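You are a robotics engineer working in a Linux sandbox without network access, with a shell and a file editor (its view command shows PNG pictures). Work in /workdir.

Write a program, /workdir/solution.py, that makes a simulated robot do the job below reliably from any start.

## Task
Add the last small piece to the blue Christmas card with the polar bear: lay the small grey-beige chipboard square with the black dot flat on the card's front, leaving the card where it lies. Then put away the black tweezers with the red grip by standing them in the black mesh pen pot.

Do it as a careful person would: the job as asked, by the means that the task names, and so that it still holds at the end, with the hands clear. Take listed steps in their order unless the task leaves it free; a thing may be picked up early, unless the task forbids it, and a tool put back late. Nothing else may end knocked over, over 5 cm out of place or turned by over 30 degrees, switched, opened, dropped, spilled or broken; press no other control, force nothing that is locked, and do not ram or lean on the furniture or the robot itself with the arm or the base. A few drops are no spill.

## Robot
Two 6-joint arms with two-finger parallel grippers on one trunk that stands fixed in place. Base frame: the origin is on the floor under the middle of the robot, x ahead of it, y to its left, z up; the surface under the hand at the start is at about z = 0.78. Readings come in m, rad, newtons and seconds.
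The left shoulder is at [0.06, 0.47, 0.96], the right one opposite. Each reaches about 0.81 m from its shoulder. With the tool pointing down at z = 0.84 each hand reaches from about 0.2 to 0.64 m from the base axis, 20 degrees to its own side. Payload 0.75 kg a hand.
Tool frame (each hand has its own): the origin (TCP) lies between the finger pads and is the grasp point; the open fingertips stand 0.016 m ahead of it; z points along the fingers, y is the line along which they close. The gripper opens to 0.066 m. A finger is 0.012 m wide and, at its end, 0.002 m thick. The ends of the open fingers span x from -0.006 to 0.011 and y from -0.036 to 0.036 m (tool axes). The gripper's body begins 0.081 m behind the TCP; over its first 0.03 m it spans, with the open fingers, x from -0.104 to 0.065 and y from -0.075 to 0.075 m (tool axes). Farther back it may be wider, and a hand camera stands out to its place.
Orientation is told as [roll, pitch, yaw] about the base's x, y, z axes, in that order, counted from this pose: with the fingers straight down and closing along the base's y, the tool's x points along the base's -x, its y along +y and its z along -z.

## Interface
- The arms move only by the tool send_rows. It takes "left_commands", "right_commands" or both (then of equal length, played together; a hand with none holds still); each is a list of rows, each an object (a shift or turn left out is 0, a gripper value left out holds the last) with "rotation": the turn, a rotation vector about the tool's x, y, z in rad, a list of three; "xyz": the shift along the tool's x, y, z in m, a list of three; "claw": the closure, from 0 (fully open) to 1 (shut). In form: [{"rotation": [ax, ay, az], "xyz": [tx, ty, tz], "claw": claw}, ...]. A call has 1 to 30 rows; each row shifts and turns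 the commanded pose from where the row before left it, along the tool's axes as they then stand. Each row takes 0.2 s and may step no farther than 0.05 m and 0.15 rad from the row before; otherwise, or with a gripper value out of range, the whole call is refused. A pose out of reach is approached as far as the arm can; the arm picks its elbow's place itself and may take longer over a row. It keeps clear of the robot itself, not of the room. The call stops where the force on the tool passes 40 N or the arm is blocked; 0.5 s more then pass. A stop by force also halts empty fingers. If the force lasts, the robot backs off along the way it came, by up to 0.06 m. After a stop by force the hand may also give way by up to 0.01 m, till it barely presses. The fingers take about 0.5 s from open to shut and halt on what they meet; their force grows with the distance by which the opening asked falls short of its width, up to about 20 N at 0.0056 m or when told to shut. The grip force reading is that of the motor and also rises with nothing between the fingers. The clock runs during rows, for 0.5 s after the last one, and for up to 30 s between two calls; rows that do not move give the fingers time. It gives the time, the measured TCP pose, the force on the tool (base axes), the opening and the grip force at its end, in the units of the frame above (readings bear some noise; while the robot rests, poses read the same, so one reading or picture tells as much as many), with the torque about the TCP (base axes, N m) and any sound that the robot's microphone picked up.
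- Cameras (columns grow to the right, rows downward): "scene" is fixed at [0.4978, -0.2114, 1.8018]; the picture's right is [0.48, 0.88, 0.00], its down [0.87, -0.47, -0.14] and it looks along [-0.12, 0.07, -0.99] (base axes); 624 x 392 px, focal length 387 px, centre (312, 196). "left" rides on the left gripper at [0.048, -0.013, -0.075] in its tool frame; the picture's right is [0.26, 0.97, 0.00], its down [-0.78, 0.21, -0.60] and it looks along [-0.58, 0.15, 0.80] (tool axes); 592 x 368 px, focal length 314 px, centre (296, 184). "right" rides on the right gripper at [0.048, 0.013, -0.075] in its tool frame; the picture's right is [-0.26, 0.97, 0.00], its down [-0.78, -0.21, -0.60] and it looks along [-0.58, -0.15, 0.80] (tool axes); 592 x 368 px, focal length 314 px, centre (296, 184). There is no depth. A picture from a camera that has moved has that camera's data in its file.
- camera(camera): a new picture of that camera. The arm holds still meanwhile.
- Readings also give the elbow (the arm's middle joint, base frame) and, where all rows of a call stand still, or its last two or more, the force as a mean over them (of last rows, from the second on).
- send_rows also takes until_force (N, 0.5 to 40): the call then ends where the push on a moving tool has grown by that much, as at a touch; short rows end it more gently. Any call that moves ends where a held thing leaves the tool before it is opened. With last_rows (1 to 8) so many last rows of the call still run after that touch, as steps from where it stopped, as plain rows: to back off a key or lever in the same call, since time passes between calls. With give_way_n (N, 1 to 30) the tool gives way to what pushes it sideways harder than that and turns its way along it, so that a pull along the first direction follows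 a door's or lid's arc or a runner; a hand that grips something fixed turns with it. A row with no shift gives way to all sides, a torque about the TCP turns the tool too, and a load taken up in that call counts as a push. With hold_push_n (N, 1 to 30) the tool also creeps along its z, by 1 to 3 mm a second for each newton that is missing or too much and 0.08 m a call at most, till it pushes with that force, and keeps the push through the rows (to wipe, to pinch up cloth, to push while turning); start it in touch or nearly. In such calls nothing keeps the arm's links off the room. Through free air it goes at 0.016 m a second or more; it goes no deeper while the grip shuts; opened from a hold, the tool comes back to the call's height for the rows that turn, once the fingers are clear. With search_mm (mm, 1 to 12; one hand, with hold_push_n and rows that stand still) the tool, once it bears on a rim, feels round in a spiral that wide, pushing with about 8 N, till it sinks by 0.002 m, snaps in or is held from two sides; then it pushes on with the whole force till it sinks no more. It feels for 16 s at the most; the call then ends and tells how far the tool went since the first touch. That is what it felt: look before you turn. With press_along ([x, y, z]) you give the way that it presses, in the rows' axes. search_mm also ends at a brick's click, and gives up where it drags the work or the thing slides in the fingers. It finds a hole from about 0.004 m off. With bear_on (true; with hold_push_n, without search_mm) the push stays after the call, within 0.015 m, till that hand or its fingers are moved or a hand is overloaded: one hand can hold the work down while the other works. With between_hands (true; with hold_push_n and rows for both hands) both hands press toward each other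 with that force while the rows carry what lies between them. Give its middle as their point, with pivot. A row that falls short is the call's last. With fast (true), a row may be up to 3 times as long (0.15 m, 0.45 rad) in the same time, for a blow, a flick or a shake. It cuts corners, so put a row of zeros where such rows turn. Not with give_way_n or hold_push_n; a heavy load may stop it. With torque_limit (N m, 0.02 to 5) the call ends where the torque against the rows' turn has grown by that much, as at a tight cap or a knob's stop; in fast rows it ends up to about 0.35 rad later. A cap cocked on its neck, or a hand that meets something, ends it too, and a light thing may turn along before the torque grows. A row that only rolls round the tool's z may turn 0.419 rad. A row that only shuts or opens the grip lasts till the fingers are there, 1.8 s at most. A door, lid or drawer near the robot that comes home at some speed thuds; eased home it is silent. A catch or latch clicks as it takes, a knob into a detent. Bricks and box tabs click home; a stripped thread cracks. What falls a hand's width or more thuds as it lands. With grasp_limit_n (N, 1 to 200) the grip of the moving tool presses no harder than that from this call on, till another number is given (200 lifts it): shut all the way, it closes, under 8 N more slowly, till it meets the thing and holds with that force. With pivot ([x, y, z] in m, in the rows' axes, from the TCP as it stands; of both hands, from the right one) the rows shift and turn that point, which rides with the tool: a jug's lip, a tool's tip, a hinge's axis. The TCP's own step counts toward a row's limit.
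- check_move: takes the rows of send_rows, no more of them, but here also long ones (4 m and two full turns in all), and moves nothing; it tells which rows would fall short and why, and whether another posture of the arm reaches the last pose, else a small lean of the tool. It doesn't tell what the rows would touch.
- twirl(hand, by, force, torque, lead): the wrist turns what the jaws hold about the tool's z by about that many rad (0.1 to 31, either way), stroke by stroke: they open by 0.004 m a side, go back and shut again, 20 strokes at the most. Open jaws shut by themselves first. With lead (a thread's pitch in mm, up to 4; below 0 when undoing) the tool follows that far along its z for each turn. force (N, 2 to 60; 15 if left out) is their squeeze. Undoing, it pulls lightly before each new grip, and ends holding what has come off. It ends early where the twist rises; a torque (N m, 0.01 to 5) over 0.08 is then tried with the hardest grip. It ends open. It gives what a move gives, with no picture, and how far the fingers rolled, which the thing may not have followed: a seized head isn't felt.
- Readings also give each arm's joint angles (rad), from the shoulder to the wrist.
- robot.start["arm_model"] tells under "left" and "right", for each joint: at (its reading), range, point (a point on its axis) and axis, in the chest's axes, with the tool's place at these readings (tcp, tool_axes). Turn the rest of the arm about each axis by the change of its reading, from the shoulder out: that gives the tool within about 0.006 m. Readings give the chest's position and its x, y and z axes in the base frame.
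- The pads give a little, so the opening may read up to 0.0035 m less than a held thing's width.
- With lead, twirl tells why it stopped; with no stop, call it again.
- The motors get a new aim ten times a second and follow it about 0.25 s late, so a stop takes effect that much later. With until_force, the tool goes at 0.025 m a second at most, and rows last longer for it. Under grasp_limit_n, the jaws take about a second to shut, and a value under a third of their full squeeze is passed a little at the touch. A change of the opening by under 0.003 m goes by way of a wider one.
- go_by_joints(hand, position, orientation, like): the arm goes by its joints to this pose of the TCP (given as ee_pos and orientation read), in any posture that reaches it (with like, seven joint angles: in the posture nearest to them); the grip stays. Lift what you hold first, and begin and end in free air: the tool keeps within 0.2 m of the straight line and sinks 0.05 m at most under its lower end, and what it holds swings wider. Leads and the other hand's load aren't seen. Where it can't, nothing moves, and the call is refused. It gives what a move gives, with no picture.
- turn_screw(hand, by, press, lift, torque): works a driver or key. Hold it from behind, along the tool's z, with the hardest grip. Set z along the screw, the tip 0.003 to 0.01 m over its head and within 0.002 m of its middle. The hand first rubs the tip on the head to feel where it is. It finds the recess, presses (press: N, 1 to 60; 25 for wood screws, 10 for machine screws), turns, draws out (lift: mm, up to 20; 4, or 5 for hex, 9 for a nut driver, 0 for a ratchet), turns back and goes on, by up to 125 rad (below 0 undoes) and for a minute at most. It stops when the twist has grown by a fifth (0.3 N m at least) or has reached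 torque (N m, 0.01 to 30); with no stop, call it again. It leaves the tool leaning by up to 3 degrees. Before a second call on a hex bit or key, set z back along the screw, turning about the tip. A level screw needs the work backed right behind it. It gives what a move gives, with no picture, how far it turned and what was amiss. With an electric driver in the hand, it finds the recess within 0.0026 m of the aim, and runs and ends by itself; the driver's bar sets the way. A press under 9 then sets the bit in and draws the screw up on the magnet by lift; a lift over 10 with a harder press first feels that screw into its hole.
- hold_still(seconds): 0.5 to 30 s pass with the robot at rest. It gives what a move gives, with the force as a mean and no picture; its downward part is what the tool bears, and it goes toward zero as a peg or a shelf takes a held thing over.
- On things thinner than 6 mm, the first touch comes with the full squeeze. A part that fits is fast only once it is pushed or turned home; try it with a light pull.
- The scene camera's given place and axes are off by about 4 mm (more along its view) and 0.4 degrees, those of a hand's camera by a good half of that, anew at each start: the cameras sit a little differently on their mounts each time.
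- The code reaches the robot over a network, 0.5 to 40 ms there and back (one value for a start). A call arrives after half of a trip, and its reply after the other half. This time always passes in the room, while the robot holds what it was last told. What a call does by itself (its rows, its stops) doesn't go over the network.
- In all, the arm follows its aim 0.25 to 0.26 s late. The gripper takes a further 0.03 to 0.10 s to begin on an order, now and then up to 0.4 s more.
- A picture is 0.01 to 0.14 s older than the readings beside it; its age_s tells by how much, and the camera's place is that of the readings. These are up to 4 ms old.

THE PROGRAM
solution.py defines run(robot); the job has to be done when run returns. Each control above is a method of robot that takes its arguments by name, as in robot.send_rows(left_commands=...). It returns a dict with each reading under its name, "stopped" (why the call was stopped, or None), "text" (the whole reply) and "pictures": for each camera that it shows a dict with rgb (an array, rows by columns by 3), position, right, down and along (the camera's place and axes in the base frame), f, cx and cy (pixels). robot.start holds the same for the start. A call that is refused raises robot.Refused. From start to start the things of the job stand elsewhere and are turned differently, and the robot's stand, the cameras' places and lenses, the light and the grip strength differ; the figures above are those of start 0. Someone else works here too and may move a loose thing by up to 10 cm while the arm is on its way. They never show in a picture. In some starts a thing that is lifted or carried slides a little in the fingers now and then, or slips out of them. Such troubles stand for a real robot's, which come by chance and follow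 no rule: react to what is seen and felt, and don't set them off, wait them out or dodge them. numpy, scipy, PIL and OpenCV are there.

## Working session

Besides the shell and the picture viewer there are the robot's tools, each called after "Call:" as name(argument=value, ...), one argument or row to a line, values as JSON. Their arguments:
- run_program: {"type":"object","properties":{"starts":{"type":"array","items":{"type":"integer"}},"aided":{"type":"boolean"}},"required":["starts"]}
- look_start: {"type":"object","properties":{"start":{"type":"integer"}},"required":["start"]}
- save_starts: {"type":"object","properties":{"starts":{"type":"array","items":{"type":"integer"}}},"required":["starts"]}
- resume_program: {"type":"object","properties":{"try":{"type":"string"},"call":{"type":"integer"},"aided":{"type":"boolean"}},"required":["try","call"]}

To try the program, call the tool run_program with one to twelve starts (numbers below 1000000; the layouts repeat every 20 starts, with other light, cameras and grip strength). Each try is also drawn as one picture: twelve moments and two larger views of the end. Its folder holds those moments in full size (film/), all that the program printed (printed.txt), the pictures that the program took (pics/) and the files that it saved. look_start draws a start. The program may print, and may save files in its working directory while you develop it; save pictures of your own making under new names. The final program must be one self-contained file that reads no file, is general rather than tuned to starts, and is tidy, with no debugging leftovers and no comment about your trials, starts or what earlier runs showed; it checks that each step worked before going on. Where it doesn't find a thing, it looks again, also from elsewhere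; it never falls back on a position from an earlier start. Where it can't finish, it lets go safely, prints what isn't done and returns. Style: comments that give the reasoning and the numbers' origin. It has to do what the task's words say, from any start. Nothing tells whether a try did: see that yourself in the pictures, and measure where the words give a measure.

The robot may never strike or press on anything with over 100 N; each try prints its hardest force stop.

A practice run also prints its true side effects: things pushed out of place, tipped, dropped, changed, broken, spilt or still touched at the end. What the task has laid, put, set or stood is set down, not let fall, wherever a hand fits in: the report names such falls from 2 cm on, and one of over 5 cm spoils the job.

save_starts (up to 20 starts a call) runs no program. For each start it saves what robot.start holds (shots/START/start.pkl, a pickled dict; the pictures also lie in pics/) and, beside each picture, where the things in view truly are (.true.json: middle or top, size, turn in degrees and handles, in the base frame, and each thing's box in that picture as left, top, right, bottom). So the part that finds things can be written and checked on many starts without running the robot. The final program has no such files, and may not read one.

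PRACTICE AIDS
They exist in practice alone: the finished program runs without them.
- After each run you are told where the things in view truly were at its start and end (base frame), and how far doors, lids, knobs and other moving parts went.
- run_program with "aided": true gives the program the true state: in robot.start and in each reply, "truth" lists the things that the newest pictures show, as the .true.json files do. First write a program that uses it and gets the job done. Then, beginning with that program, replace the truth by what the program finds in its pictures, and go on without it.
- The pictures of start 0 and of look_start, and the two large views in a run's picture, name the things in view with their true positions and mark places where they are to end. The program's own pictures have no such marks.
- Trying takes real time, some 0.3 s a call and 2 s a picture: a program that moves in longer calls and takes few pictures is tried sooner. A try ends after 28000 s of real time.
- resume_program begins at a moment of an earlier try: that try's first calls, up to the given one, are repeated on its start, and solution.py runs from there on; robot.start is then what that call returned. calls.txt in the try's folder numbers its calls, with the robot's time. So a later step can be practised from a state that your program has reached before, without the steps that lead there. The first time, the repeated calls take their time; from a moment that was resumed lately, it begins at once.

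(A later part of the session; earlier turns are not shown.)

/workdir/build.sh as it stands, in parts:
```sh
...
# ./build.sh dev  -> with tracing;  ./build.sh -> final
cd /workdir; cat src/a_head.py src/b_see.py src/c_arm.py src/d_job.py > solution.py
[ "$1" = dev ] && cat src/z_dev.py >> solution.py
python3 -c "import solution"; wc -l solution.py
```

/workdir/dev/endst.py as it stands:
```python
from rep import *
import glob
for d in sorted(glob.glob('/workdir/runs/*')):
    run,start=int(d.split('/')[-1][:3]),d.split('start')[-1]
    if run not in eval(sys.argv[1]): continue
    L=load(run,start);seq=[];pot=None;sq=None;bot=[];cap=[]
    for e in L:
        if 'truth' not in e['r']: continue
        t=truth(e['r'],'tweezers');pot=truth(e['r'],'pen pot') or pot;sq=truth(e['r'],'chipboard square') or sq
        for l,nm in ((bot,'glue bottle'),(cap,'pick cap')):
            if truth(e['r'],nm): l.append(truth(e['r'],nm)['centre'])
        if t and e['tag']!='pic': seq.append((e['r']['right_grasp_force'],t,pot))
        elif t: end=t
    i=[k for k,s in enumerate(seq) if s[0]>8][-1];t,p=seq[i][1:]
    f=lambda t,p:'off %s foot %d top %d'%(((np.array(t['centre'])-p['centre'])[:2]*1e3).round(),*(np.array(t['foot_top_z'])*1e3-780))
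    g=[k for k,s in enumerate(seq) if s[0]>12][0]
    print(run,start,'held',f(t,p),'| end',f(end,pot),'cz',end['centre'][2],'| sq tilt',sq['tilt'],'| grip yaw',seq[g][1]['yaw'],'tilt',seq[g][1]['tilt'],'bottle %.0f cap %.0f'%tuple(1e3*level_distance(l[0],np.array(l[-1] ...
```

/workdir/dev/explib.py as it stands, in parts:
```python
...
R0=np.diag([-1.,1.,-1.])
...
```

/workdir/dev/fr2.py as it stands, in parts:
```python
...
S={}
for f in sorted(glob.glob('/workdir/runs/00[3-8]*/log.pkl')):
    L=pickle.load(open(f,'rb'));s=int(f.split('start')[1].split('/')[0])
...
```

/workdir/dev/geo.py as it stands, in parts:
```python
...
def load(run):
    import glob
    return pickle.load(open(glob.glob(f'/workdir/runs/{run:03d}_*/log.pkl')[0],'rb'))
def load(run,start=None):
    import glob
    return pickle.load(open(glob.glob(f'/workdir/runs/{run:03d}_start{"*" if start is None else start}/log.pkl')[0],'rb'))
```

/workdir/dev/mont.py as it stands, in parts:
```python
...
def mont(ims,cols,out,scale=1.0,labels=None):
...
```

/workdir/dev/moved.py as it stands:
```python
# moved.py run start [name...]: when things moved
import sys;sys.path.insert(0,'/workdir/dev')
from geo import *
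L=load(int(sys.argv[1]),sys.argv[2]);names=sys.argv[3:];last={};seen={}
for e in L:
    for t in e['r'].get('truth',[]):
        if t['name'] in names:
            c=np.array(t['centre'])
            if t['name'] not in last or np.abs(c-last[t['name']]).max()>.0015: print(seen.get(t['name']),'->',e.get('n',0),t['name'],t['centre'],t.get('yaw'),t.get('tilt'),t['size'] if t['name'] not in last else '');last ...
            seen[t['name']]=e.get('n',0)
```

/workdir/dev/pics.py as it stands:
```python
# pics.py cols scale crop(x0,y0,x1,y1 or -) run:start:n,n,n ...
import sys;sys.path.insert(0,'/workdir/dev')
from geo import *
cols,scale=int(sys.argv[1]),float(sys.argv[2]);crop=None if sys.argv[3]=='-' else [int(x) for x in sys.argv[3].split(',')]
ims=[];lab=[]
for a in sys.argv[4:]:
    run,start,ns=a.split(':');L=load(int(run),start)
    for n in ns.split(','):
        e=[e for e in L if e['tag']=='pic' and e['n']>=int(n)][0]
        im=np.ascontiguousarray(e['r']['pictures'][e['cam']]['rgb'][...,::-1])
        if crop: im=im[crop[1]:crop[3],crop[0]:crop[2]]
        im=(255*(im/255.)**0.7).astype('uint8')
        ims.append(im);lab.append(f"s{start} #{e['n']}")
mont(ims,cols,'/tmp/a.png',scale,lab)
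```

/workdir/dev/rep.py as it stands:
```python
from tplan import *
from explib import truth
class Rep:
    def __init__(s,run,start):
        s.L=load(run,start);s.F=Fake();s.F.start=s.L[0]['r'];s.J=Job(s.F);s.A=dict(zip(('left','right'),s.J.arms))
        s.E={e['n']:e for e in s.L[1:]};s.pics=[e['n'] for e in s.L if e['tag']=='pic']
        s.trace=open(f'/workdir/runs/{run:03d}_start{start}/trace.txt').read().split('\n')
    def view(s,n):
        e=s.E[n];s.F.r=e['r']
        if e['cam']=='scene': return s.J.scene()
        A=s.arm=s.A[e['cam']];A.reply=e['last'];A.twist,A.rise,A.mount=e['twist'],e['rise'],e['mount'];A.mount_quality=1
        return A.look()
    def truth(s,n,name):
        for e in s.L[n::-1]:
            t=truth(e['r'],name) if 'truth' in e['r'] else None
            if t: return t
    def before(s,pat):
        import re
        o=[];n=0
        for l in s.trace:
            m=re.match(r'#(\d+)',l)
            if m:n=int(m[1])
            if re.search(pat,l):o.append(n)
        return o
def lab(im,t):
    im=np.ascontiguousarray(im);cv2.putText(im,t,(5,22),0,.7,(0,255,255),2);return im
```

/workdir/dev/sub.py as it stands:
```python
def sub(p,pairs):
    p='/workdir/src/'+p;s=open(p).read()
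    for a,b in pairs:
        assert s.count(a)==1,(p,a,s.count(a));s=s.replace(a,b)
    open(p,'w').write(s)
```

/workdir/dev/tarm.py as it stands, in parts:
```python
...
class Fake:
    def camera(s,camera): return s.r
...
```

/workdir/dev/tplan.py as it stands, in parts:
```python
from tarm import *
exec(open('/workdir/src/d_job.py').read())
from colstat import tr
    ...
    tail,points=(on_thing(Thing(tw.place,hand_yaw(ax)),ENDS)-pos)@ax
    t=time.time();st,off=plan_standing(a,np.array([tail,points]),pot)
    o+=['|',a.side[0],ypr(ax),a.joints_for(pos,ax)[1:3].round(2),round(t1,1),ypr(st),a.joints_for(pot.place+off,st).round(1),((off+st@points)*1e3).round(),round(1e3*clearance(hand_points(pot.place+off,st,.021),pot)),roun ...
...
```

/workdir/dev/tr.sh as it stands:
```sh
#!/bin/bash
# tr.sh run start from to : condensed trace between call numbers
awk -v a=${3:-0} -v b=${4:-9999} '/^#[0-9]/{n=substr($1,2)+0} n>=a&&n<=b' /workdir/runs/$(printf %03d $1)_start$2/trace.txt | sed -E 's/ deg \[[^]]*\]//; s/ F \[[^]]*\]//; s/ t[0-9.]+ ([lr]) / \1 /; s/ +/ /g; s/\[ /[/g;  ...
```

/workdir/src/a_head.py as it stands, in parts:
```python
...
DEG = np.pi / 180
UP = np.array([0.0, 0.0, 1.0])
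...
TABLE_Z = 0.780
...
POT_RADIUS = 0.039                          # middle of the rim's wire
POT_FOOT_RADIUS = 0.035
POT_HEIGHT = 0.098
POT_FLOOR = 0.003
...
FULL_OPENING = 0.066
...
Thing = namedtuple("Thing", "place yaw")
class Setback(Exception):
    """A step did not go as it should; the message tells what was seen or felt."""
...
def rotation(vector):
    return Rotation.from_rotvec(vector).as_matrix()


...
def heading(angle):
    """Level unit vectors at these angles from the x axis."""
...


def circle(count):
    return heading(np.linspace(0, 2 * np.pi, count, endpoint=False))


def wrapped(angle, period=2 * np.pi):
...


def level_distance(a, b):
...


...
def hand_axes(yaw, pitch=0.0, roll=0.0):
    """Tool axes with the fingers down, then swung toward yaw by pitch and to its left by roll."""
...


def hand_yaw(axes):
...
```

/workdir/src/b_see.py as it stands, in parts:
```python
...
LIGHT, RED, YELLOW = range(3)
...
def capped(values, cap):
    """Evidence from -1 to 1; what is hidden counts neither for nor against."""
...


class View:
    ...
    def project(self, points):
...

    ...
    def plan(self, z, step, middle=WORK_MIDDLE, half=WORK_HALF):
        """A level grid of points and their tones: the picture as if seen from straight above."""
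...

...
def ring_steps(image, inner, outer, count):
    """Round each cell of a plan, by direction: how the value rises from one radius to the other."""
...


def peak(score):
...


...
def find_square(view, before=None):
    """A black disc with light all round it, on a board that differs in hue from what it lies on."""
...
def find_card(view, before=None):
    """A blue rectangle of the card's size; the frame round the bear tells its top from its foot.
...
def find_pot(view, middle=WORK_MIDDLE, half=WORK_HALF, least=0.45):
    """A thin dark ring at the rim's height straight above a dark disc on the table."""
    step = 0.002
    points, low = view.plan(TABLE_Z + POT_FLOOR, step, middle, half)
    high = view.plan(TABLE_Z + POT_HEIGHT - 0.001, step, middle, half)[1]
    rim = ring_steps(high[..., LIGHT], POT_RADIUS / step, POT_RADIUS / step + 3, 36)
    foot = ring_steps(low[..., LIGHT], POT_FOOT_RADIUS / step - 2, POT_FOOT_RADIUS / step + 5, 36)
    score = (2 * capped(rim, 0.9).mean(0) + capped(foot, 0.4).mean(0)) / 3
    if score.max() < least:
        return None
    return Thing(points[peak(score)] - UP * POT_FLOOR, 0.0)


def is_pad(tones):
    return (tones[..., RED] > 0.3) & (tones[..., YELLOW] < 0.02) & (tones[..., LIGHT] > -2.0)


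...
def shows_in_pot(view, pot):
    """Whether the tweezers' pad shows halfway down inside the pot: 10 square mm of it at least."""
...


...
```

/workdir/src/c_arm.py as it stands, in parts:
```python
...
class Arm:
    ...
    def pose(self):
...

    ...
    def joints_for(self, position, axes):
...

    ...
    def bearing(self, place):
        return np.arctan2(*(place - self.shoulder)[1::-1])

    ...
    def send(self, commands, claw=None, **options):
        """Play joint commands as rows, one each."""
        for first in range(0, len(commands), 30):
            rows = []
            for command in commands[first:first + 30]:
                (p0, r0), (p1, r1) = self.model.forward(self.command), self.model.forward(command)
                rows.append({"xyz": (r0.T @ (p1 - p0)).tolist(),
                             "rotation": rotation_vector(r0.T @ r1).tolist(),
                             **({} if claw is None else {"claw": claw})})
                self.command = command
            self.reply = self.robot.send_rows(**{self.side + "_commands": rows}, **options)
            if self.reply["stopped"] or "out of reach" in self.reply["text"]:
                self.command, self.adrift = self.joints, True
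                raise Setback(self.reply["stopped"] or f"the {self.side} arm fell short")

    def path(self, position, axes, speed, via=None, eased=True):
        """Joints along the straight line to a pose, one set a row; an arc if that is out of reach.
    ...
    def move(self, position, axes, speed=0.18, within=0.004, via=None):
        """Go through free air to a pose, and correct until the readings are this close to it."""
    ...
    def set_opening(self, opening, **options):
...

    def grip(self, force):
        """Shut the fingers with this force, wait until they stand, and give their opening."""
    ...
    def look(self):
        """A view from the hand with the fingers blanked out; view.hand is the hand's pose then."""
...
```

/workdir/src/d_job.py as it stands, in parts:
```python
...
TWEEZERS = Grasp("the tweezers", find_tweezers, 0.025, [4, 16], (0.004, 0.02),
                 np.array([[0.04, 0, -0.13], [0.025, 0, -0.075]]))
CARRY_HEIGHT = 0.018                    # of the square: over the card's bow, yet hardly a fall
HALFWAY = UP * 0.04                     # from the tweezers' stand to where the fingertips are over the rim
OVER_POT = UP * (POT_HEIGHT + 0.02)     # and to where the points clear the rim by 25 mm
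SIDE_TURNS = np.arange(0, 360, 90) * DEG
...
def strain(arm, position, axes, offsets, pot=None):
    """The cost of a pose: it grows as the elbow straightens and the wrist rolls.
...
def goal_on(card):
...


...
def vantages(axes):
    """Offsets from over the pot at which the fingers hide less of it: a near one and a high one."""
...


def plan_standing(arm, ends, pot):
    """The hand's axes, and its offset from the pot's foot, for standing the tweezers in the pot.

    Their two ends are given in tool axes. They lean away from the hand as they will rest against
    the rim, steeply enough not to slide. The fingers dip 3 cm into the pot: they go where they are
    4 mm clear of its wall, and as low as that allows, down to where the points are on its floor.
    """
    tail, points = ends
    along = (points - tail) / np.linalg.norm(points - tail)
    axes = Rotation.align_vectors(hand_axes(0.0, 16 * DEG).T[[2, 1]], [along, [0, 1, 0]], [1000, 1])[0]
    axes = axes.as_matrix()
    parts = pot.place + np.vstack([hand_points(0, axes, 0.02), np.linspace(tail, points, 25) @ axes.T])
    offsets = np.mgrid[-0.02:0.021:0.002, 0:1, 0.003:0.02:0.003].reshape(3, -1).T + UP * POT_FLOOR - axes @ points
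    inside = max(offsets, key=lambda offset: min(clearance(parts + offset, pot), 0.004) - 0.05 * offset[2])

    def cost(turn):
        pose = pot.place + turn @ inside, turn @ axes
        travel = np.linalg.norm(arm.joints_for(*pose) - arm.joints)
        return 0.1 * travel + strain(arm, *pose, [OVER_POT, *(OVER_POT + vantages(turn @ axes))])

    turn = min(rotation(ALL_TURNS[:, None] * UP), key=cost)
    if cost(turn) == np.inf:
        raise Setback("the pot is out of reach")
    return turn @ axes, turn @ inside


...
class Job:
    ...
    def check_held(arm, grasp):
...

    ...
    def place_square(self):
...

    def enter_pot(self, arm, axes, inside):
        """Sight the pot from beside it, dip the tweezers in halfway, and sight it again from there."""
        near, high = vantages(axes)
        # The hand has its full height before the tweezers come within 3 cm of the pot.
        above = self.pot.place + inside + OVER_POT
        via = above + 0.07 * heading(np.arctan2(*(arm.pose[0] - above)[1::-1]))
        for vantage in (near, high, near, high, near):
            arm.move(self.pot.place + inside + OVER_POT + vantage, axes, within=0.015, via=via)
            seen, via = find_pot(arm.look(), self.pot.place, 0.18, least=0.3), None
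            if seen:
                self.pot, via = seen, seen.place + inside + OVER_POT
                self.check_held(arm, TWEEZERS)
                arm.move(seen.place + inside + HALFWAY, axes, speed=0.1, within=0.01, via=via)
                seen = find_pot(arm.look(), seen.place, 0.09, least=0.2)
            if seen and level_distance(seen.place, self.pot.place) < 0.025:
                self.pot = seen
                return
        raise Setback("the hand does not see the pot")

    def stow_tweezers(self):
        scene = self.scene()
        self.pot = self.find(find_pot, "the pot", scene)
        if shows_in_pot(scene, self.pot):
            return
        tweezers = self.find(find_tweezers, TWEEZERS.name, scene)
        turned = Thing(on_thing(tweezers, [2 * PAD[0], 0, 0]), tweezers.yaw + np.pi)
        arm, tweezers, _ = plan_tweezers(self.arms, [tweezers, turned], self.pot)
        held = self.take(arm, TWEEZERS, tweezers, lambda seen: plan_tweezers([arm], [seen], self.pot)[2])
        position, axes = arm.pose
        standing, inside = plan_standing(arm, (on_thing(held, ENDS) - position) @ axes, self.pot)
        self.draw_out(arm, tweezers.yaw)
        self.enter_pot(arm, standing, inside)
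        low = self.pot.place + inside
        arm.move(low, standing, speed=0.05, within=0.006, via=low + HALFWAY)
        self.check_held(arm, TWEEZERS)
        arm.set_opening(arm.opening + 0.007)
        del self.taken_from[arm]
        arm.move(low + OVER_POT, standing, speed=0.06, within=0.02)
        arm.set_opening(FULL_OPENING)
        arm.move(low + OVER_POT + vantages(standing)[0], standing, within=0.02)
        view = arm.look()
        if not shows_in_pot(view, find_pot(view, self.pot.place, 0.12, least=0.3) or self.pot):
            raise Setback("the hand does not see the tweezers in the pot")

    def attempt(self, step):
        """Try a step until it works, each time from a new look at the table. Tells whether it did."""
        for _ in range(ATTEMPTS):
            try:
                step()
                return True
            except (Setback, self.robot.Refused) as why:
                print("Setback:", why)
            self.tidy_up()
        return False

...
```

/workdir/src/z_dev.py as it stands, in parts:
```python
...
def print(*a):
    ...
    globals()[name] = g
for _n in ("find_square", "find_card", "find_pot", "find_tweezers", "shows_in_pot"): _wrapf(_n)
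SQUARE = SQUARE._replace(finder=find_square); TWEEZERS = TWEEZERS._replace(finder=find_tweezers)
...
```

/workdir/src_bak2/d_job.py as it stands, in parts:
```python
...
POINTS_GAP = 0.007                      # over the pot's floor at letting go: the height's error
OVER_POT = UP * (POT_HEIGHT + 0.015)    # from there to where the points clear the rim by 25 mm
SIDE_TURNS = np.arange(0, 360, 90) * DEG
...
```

```bash
cd /workdir && python3 dev/moved.py 13 35 "pen pot" | head; dev/tr.sh 13 35 | grep -m1 -B4 "row 2 (right"; dev/tr.sh 13 35 | grep -m1 -B26 "does not see the pot" | grep -v look | cut -c1-150; cd dev; python3 endst.py "(13,)"
```

```text
None -> 0 pen pot [0.325, -0.316, 0.829] -51.0 0 [0.08, 0.08, 0.098]
152 -> 153 pen pot [0.325, -0.319, 0.829] -54.0 0 
154 -> 155 pen pot [0.326, -0.323, 0.829] -55.0 0 
156 -> 157 pen pot [0.326, -0.325, 0.829] -57.0 0 
162 -> 163 pen pot [0.328, -0.33, 0.829] -57.0 0 
214 -> 215 pen pot [0.328, -0.333, 0.829] -58.0 0 
216 -> 217 pen pot [0.328, -0.338, 0.829] -60.0 0 
217 -> 218 pen pot [0.329, -0.336, 0.829] -60.0 0 
#108(1) r open w14.6/15.4 tweezers[.693, -.191, .791] y-104.0 t8
#108(1) r grip w14.6/15.4 
#109(1) r mv [.685 -.194 .825] err [-0.1 -0.2 2.1] w4.6/0.1 tweezers[.692, -.186, 0.79] y-105.0 t0
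#110(1) r mv [.650 -.323 .868] err [34.1 129.5 -41.3] w0.0/16.1 ! 
Setback: stopped in row 2 (right hand): the held thing left the tool; the commanded pose is now the measured one
 find_pot None
#153(1) r mv [.313 -.254 1.0854] err [-0.9 -1.8 -4.3] w14.4/15.4 tweezers[.313, -.265, 1.062] y-60.0 t70 pen pot[.325, -.319, .829] y-54.0 t0
 find_pot [330. -334. 780.] y0.0
#155(1) r mv [.333 -.345 .897] err [-0.7 -0.2 -0.6] w14.4/15.2 tweezers[.331, -.353, .878] y-66.0 t66 pen pot[.326, -.323, .829] y-55.0 t0
 find_pot None
#157(1) r mv [.320 -.296 .975] err [-1.1 -2.4 -0.3] w14.4/14.4 tweezers[.318, -.307, .955] y-65.0 t66 pen pot[.326, -.325, .829] y-57.0 t0
 find_pot [334. -336. 780.] y0.0
#159(1) r mv [.337 -.347 .897] err [0.1 0.6 0.4] w14.4/15.0 tweezers[.335, -.354, .878] y-66.0 t66
 find_pot None
#161(1) r mv [.315 -.264 1.0854] err [0.4 -0.1 -2.8] w14.4/14.6 tweezers[.316, -.272, 1.063] y-65.0 t66 pen pot[.326, -.326, .829] y-58.0 t0
 find_pot [332. -342. 780.] y0.0
#163(1) r mv [.335 -.353 .897] err [0.2 0.5 0. ] w14.4/14.3 tweezers[.333, -0.36, .878] y-67.0 t66 pen pot[.328, -0.33, .829] y-57.0 t0
 find_pot None
#165(1) r mv [.322 -.304 .975] err [0.3 -1.1 -0.3] w14.4/15.1 tweezers[.321, -.314, .955] y-66.0 t66 pen pot[.328, -.331, .829] y-58.0 t0
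 find_pot [334. -340. 780.] y0.0
#167(1) r mv [.337 -.351 .897] err [-1.3 -0.9 0.2] w14.4/14.9 tweezers[.334, -0.36, .878] y-66.0 t66
 find_pot None
Setback: the hand does not see the pot
13 26 held off [  1. -20.] foot 20 top 137 | end off [  2. -23.] foot 2 top 118 cz 0.84 | sq tilt 0 | grip yaw -103.0 tilt 7 bottle 4 cap 0
13 29 held off [  9. -22.] foot 11 top 131 | end off [  5. -10.] foot -4 top 106 cz 0.831 | sq tilt 0 | grip yaw -103.0 tilt 3 bottle 3 cap 0
13 31 held off [ 14. -19.] foot 10 top 129 | end off [ 4. -6.] foot -4 top 105 cz 0.83 | sq tilt 0 | grip yaw -100.0 tilt 5 bottle 1 cap 0
13 32 held off [188.  93.] foot 21 top 42 | end off [195.  89.] foot -2 top 30 cz 0.794 | sq tilt 0 | grip yaw -101.0 tilt 5 bottle 20 cap 0
13 33 held off [  9. -22.] foot 8 top 126 | end off [  6. -19.] foot 0 top 115 cz 0.837 | sq tilt 0 | grip yaw -104.0 tilt 5 bottle 4 cap 0
13 34 held off [ -1. -21.] foot 10 top 128 | end off [ 0. -9.] foot -4 top 105 cz 0.831 | sq tilt 1 | grip yaw -101.0 tilt 6 bottle 5 cap 0
13 35 held off [  0. -23.] foot 6 top 123 | end off [-6. -5.] foot -3 top 105 cz 0.831 | sq tilt 0 | grip yaw -104.0 tilt 8 bottle 10 cap 0
13 37 held off [  6. -20.] foot 8 top 126 | end off [ -3. -10.] foot -3 top 106 cz 0.831 | sq tilt 0 | grip yaw -98.0 tilt 7 bottle 0 cap 0
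```

```bash
cd /workdir && python3 - <<'EOF'
import sys;sys.path.insert(0,'/workdir/dev')
from rep import *
L=load(13,32);e=L[68];print(e['kw'],e['r']['stopped'],e['r']['text'][:420])
import glob,re,collections
c=collections.Counter()
for d in glob.glob('/workdir/runs/01[123]*'):
    for e in pickle.load(open(d+'/log.pkl','rb'))[1:]:
        if e['tag']!='pic': c[re.sub(r'[-0-9.]+','#',e['r']['text'].split('time_s')[0])[:260]]+=1
for k,v in c.most_common(): print(v,repr(k))
for s in (26,29,31,33,34,35,37):
    L=load(13,s);i=[k for k,e in enumerate(L) if e['tag']=='send_rows' and e['r']['right_grasp_force']>8][-1]
    print(s,[(t['centre'][2],t['yaw'],t['tilt']) for t in (truth(e['r'],'tweezers') for e in L[i:i+3]) if t])
EOF
python3 dev/pics.py 3 0.7 - 13:35:150,152,154,156,158,160
```

```text
{'right_commands': [{'xyz': [0.0, 0.0, 0.0], 'rotation': [0.0, 0.0, 0.0], 'claw': 0.6757575757575758}, {'xyz': [0.0, 0.0, 0.0], 'rotation': [0.0, 0.0, 0.0], 'claw': 0.6757575757575758}]} None time_s: 117.8
left_ee_pos: [0.2519, 0.5216, 1.1004]
left_orientation: [-0.007, 0.009, 0.002]
left_ft_force: [-0.8, -1.5, -0.9]
left_mean force: [-0.97, -0.09, -0.38]
left_torque: [0.01, 0.0, 0.04]
left_width: 0.0659
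left_grasp_force: 0.1
left_joint angles: [-0.267, -0.513, 0.0, 1.918, 0.005, 1.747, -0.265]
left_elbow: [-0.032, 0.4451, 1.251]
right_ee_pos: [0.4098, -0.3816, 0.8634]
right_orientation: [-0.024, 0.541, 1
1586 ''
26 [(0.858, -91.0, 72), (0.841, -92.0, 71), (0.84, -92.0, 71)]
29 [(0.851, -28.0, 76), (0.833, -2.0, 77), (0.831, 10.0, 80)]
31 [(0.849, -26.0, 75), (0.833, -4.0, 65), (0.83, 13.0, 73)]
33 [(0.847, -43.0, 73), (0.841, -33.0, 76), (0.837, -34.0, 67)]
34 [(0.849, -60.0, 71), (0.834, -39.0, 65), (0.831, -22.0, 79)]
35 [(0.844, -80.0, 70), (0.831, -60.0, 91), (0.831, -64.0, 89)]
37 [(0.847, -40.0, 73), (0.832, -38.0, 70), (0.831, -41.0, 66)]
```

View /tmp/a.png

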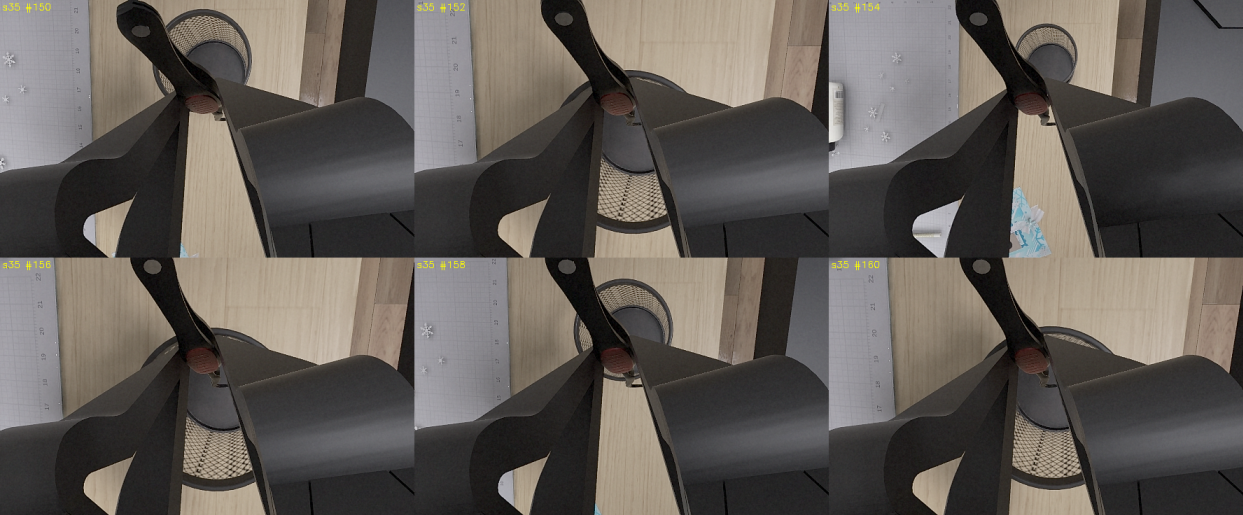

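```bash
cd /workdir && python3 - <<'EOF'
import sys;sys.path.insert(0,'/workdir/dev')
from rep import *
import glob,re,collections
c=collections.Counter()
for d in glob.glob('/workdir/runs/01[123]*'):
    for e in pickle.load(open(d+'/log.pkl','rb'))[1:]:
        if e['tag']!='pic':
            for l in e['r']['text'].split('\n'):
                if not l.startswith(('left_','right_','time_s','chest')): c[re.sub(r'-?[0-9][0-9.]*','#',l)[:330]]+=1
for k,v in c.most_common(): print(v,repr(k))
print([l for l in load(13,32)[68]['r']['text'].split('\n') if 'reach' in l])
EOF
cat > dev/potfit.py <<'EOF'
from rep import *
import glob
def pot_pose(view,pot,R0=.040,R1=.034):
    ways=circle(72)
    def outline(x):
        top=pot.place+UP*(POT_HEIGHT-.001)+x[:3];turn=rotation(np.r_[x[3:],0])
        return [view.project(top+np.vstack([ways*(R0+o),ways*(R1+o)-UP*(POT_HEIGHT-POT_FLOOR)])@turn.T) for o in (0,.001)]
    return outline
if __name__=='__main__':
  ims=[];labs=[]
  for d in sorted(glob.glob('/workdir/runs/01[23]*')):
    run,start=int(d.split('/')[-1][:3]),d.split('start')[-1]
    R=Rep(run,start);ns=[n for n in R.before('find_pot') if R.E[n]['tag']=='pic' and R.E[n]['last']['right_grasp_force']>8][:2];o=[]
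    for n in ns:
        v=R.view(n);c=np.array(R.truth(n,'pen pot')['centre']);c[2]=.78
        step=.001;best=-1
        for dz in np.arange(-.012,.013,.003):
            P,T=v.plan(TABLE_Z+POT_HEIGHT-.001+dz,step,c,.075);s=capped(ring_steps(T[...,LIGHT],38.5,42,48),.9).mean(0)
            if s.max()>best:best,top=s.max(),P[peak(s)]
        P,T=v.plan(top[2]-POT_HEIGHT+POT_FLOOR,step,top,.06);Lg=cv2.GaussianBlur(np.exp(T[...,LIGHT]),(5,5),0)
        f=max(((capped(ring_steps(Lg,r-2,r+2,48),.3).mean(0)-(level_distance(P,top)>.013),r) for r in (33,34,35,36,37,38,39)),key=lambda a:a[0].max());foot=P[peak(f[0])]
        o.append('top %3d%3d z%3d s%.2f tilt %4.1f %4.1f r%d s%.2f'%(*((top-c)[:2]*1e3).round(),round(top[2]*1e3-877),best,*((top-foot)[:2]/.095/DEG),f[1],f[0].max()))
        if start in ('35','32','0','31'):
            im=(255*(R.E[n]['r']['pictures']['right']['rgb'][...,::-1]/255.)**.6).astype('uint8').copy()
            for p in np.vstack([v.project(top+circle(40)*.04),v.project(foot+circle(30)*f[1]/1e3)]): cv2.circle(im,tuple(np.int32(p.round())),1,(0,255,0),-1)
            ims.append(im[:340,130:470]);labs.append(f'{start}#{n}')
    print(run,start,' | '.join(o))
  mont(ims,4,'/tmp/a.png',1,labs)
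EOF
cd dev; python3 potfit.py
```

```text
1022 "right joints allow a turn about the tool's z of: [#, #]"
564 "left joints allow a turn about the tool's z of: [#, #]"
6 'stopped in row # (left hand): the held thing left the tool; the commanded pose is now the measured one'
4 'stopped in row # (right hand): the held thing left the tool; the commanded pose is now the measured one'
2 'heard: click'
1 "right hand out of reach, approached as far as the arm can: row # (row #: the arm can't take that pose from this posture; short by # m and # rad)"
["right hand out of reach, approached as far as the arm can: row 1 (row 1: the arm can't take that pose from this posture; short by 0.0 m and 0.052 rad)"]
12 0 top  -4 10 z  0 s0.58 tilt -0.0 -0.0 r39 s0.45 | top  -4  5 z -3 s0.53 tilt  0.6  2.4 r34 s0.29
12 1 top   7 12 z  0 s0.55 tilt -1.8  2.4 r39 s0.45 | top   1  9 z -3 s0.52 tilt -0.0  4.8 r33 s0.29
12 16 top   0  1 z  3 s0.35 tilt  1.8  1.8 r39 s0.46 | top  -1  0 z  0 s0.44 tilt  1.8  4.8 r33 s0.20
12 22 top   4  1 z  6 s0.53 tilt  2.4  3.0 r39 s0.50 | top   2  0 z  3 s0.53 tilt  3.6  3.6 r36 s0.35
12 27 top   0  3 z -3 s0.42 tilt  0.6  2.4 r39 s0.46 | top   0  2 z  3 s0.50 tilt  1.2  4.2 r34 s0.23
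12 30 top  12 -4 z-12 s0.34 tilt  6.6  2.4 r39 s0.20 | top   0-15 z 12 s0.46 tilt  0.6  3.0 r39 s0.51
13 26 top  -8  6 z -3 s0.59 tilt  4.8  1.8 r36 s0.40 | top  -9  1 z -6 s0.46 tilt -1.2 -7.2 r34 s0.17
13 29 top -10 -8 z -9 s0.61 tilt  1.2  1.2 r39 s0.44 | top  -6 -8 z  0 s0.49 tilt -0.0 -5.4 r35 s0.18
13 31 top  -7  3 z -3 s0.59 tilt  1.8  0.6 r39 s0.42 | top  -5 -1 z -3 s0.46 tilt  1.8 -7.2 r35 s0.18
13 32 top   2  4 z  0 s0.60 tilt -0.6  1.8 r37 s0.39 | top   0  2 z  0 s0.47 tilt -2.4 -5.4 r37 s0.18
13 33 top   5  3 z  6 s0.59 tilt -3.0  3.0 r39 s0.38 | top   5  2 z  3 s0.40 tilt -1.8 -6.0 r33 s0.20
13 34 top   3 -1 z  3 s0.48 tilt -1.2  3.0 r39 s0.36 | top   2  0 z  0 s0.44 tilt -3.0 -5.4 r34 s0.21
13 35 top   4 -5 z 12 s0.61 tilt -1.2  5.4 r39 s0.43 | top   7 -5 z  6 s0.33 tilt -0.0 -4.8 r33 s0.21
13 37 top  -1 -1 z  3 s0.57 tilt  0.6  1.2 r39 s0.37 | top   1 -2 z  3 s0.47 tilt -1.2 -5.4 r34 s0.19
```

View /tmp/a.png

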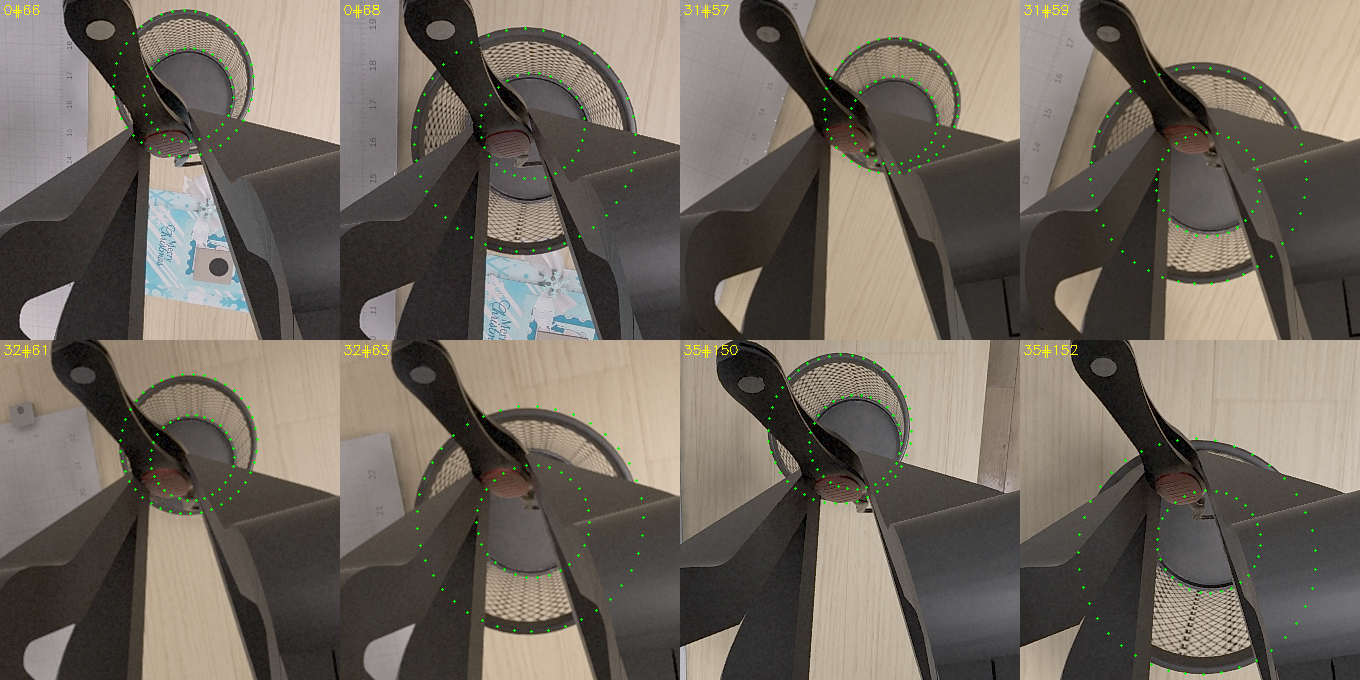

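```bash
cd /workdir/dev && python3 - <<'EOF'
from rep import *
import glob
R=Rep(13,32);A=R.A['right'];print(np.array(R.L[0]['r']['arm_model']['right']['range']).T)
for n in range(58,70):
    r=R.E[n]['r']
    if R.E[n]['tag']!='pic': print(n,r['right_joint angles'],r['right_ee_pos'],r['right_orientation'],r['right_ft_force'],len(R.E[n]['kw']['right_commands']))
for d in sorted(glob.glob('/workdir/runs/01[23]*')):
    L=pickle.load(open(d+'/log.pkl','rb'));i=[k for k,e in enumerate(L) if e['tag']=='send_rows' and e['r']['right_grasp_force']>8][-1];print(d[-11:],L[i]['r']['right_joint angles'])
EOF
```

```text
[[-3.05433 -1.81514  0.       0.03491 -3.05433 -1.8326  -3.05433]
 [ 3.05433  1.22173  0.       3.10669  3.05433  2.19911  3.05433]]
58 [0.267, 1.052, 0.0, 0.815, 0.719, 0.82, -1.332] [0.6861, -0.1994, 0.8242] [-0.164, -0.745, 1.281] [5.3, 1.3, -8.6] 5
59 [0.258, 0.967, 0.0, 0.66, -0.061, 1.372, -1.028] [0.6517, -0.326, 0.8672] [-0.156, -0.023, 1.295] [-7.1, -1.9, -7.0] 18
60 [0.588, 0.278, 0.0, 1.597, -0.45, 1.6, -0.922] [0.4129, -0.339, 0.9727] [0.009, 0.553, 1.573] [17.0, 10.0, 2.0] 23
62 [0.51, 0.298, 0.0, 1.843, -0.485, 1.321, -0.866] [0.4066, -0.3793, 0.8961] [0.004, 0.545, 1.574] [2.3, 2.4, 5.4] 11
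64 [0.503, 0.361, 0.0, 1.883, -0.517, 1.218, -0.798] [0.4098, -0.383, 0.8619] [-0.022, 0.546, 1.555] [3.5, 3.6, 15.3] 8
65 [0.504, 0.361, 0.0, 1.885, -0.515, 1.216, -0.796] [0.4094, -0.3822, 0.8618] [-0.022, 0.546, 1.553] [-3.5, -0.7, 16.0] 3
66 [0.504, 0.361, 0.0, 1.885, -0.515, 1.215, -0.796] [0.4097, -0.3819, 0.8613] [-0.025, 0.543, 1.553] [-2.1, -0.9, 17.6] 3
67 [0.504, 0.363, 0.0, 1.883, -0.513, 1.215, -0.799] [0.4093, -0.3819, 0.8609] [-0.019, 0.544, 1.559] [-5.9, -3.7, 17.7] 3
68 [0.504, 0.356, 0.0, 1.883, -0.511, 1.216, -0.799] [0.4098, -0.3816, 0.8634] [-0.024, 0.541, 1.555] [-0.9, 0.2, 2.6] 2
69 [0.504, 0.356, 0.0, 1.883, -0.517, 1.218, -0.805] [0.4101, -0.3823, 0.8637] [-0.023, 0.545, 1.562] [0.2, 1.7, 3.5] 2
/012_start0 [0.723, 0.396, 0.0, 1.775, -0.426, 1.206, -0.909]
/012_start1 [0.717, 0.318, 0.0, 1.897, -0.353, 1.257, -0.682]
012_start16 [0.517, 0.365, 0.0, 1.833, -0.408, 1.204, -0.852]
012_start22 [0.489, 0.278, 0.0, 1.977, -0.353, 1.23, -0.635]
012_start27 [0.855, 0.253, 0.0, 2.005, -0.4, 1.169, -0.761]
012_start30 [0.473, 0.4, 0.0, 1.766, -0.419, 1.216, -0.902]
013_start26 [0.454, 0.41, 0.0, 1.803, -0.545, 1.234, -0.864]
013_start29 [0.929, 0.307, 0.0, 1.969, -0.557, 1.161, -0.862]
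013_start31 [0.845, 0.403, 0.0, 1.817, -0.574, 1.171, -0.948]
013_start32 [0.267, 1.086, 0.0, 0.761, 0.737, 0.796, -1.368]
013_start33 [0.702, 0.393, 0.0, 1.826, -0.538, 1.215, -0.857]
013_start34 [0.536, 0.251, 0.0, 2.065, -0.524, 1.18, -0.747]
013_start35 [0.686, 0.248, 0.0, 2.07, -0.456, 1.229, -0.644]
013_start37 [0.738, 0.335, 0.0, 1.925, -0.522, 1.203, -0.829]
```

```bash
cd /workdir && cat > /tmp/e.py <<'EOF'
import sys;sys.path.insert(0,'/workdir/dev')
from sub import sub
sub('a_head.py',[("POT_FOOT_RADIUS = 0.035\n","")])
sub('b_see.py',[("POT_FOOT_RADIUS / step - 2, POT_FOOT_RADIUS / step + 5","POT_RADIUS / step - 4, POT_RADIUS / step + 3"),
('''def is_pad(''','''def find_rim(view, pot):
    """The pot within 3 cm of this one, by its rim alone, which is near the hand's camera.

    That makes the hand's tilt matter little, and the rim's size in the picture tells its height.
    The fingers and the tweezers hide up to two thirds of it.
    """
    step = 0.001
    best, found = 0.25, None
    for rise in np.arange(-0.014, 0.015, 0.002):
        points, tones = view.plan(TABLE_Z + POT_HEIGHT + rise, step, pot.place, 0.075)
        rim = ring_steps(tones[..., LIGHT], POT_RADIUS / step, POT_RADIUS / step + 2.5, 48)
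        score = capped(rim, 0.9).mean(0) - (level_distance(points, pot.place) > 0.03)
        if score.max() > best:
            best, found = score.max(), Thing(points[peak(score)] - UP * POT_HEIGHT, 0.0)
    return found


def is_pad(''')])
sub('c_arm.py',[('''or "out of reach" in self.reply["text"]:''','''or (claw is None and "out of reach" in self.reply["text"]):''')])
s=open('/workdir/src/d_job.py').read()
a=s.index("    def enter_pot");b=s.index("    def stow_tweezers(")
s=s[:a]+'''    def enter_pot(self, arm, axes, inside):
        """Sight the pot from beside it, dip the tweezers in halfway, and sight it again from there."""
        near, high = vantages(axes)
        # They go in 8 mm farther from the rim than they will stand, so that there is room all round.
        entry = inside + 0.008 * heading(hand_yaw(axes))
        # The hand has its full height before they come within 3 cm of the pot.
        above = self.pot.place + inside + OVER_POT
        via = above + 0.07 * heading(direction(arm.pose[0] - above))
        for vantage in (near, high, near, high, near):
            arm.move(self.pot.place + inside + OVER_POT + vantage, axes, within=0.015, via=via)
            view, via = arm.look(), None
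            seen = find_pot(view, self.pot.place, 0.18, least=0.3)
            if seen:
                self.pot = find_rim(view, seen) or seen
                self.check_held(arm, TWEEZERS)
                via = self.pot.place + entry + OVER_POT
                arm.move(self.pot.place + entry + HALFWAY, axes, speed=0.12, within=0.01, via=via)
                seen = find_rim(arm.look(), self.pot)
            if seen:
                self.pot = seen
                return
        raise Setback("the hand does not see the pot")

    def leave_in_pot(self, arm, axes, inside):
        """Lower the tweezers onto the pot's floor, let go of them, and see that they stay there."""
        del self.taken_from[arm]
        low = self.pot.place + inside
        arm.move(low, axes, speed=0.07, within=0.012)
        # Held lightly, they give way in the fingers as their points meet the floor.
        arm.grip(2)
        arm.move(low - UP * 0.009, axes, speed=0.02, within=0.012)
        arm.set_opening(arm.opening + 0.004)
        arm.set_opening(arm.opening + 0.003)
        arm.move(low + OVER_POT, axes, speed=0.06, within=0.02)
        arm.set_opening(FULL_OPENING)
        arm.move(low + OVER_POT + vantages(axes)[0], axes, within=0.02)
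        view = arm.look()
        if not shows_in_pot(view, find_rim(view, self.pot) or self.pot):
            raise Setback("the hand does not see the tweezers in the pot")

'''+s[b:]
a=s.index("        low = self.pot.place + inside\n        arm.move(low, standing");b=s.index("    def attempt(")
s=s[:a]+"        self.leave_in_pot(arm, standing, inside)\n\n"+s[b:]
open('/workdir/src/d_job.py','w').write(s)
sub('d_job.py',[
("hand_axes(0.0, 16 * DEG)","hand_axes(0.0, 22 * DEG)"),
("0.003:0.02:0.003]","0.008:0.025:0.003]"),
("pot), 0.004) - 0.05","pot), 0.007) - 0.05"),
("HALFWAY = UP * 0.04  ","HALFWAY = UP * 0.032 "),
("OVER_POT = UP * (POT_HEIGHT + 0.02) ","OVER_POT = UP * (POT_HEIGHT + 0.015)"),
('''        pose = pot.place + turn @ inside, turn @ axes
        travel = np.linalg.norm(arm.joints_for(*pose) - arm.joints)
        return 0.1 * travel + strain(arm, *pose, [OVER_POT, *(OVER_POT + vantages(turn @ axes))])
''','''        # The hand rather stays on the side of the pot that it comes from.
        detour = abs(wrapped(hand_yaw(turn @ axes) - direction(arm.pose[0] - pot.place)))
        stops = [OVER_POT, *(OVER_POT + vantages(turn @ axes))]
        return 0.3 * detour + strain(arm, pot.place + turn @ inside, turn @ axes, stops)
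'''),
('''        if shows_in_pot(scene, self.pot):
            return
''','''        if shows_in_pot(scene, self.pot):
            return
        square, card = find_square(scene), find_card(scene)
        if square and card and level_distance(square.place, goal_on(card).place) > 0.025:
            self.place_square()
            raise Setback("the square had left its place and is laid anew")
'''),
])
sub('a_head.py',[('''def circle(count):''','''def direction(vector):
    return np.arctan2(vector[1], vector[0])


def circle(count):''')])
sub('c_arm.py',[("return np.arctan2(*(place - self.shoulder)[1::-1])","return direction(place - self.shoulder)")])
sub('z_dev.py',[('"find_pot", "find_tw','"find_pot", "find_rim", "find_tw')])
s=open('/workdir/dev/tplan.py').read().replace("    t=time.time();st,off=","    a.reply=dict(a.reply,right_ee_pos=pos)\n    t=time.time();st,off=");open('/workdir/dev/tplan.py','w').write(s)
EOF
python3 /tmp/e.py && ./build.sh dev && cd dev && python3 tplan.py | cut -d'|' -f2 | cut -c34- | head -10
```

```text
1328 solution.py
-45, -26, 0) [0.3 0.4 1.8 0.4 1.2 0.9] [ 3. -3. 11.] 9 0.0
-30, -26, 0) [0.3 0.3 1.9 0.4 1.2 0.7] [ 3. -2. 11.] 9 0.0
75, -26, 0) [ 0.5  0.3  2.  -0.4  1.2 -0.6] [ 1.  4. 11.] 9 0.0
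-30, -26, 0) [0.4 0.3 2.  0.4 1.2 0.7] [ 3. -2. 11.] 9 0.0
105, -26, 0) [ 0.6  0.4  1.8 -0.5  1.1 -1. ] [-1.  4. 11.] 9 0.0
-60, -26, 0) [0.4 0.5 1.6 0.5 1.2 1.2] [ 2. -3. 11.] 9 0.0
90, -26, 0) [ 0.4  0.4  1.8 -0.5  1.2 -0.9] [ 0.  4. 11.] 9 0.0
(-30, -26, 0) [0.4 0.3 2.  0.4 1.2 0.8] [ 3. -2. 11.] 9 0.0
105, -26, 0) [ 0.6  0.5  1.7 -0.5  1.2 -1. ] [-1.  4. 11.] 9 0.0
-30, -26, 0) [0.5 0.4 1.9 0.4 1.2 0.8] [ 3. -2. 11.] 9 0.0
```

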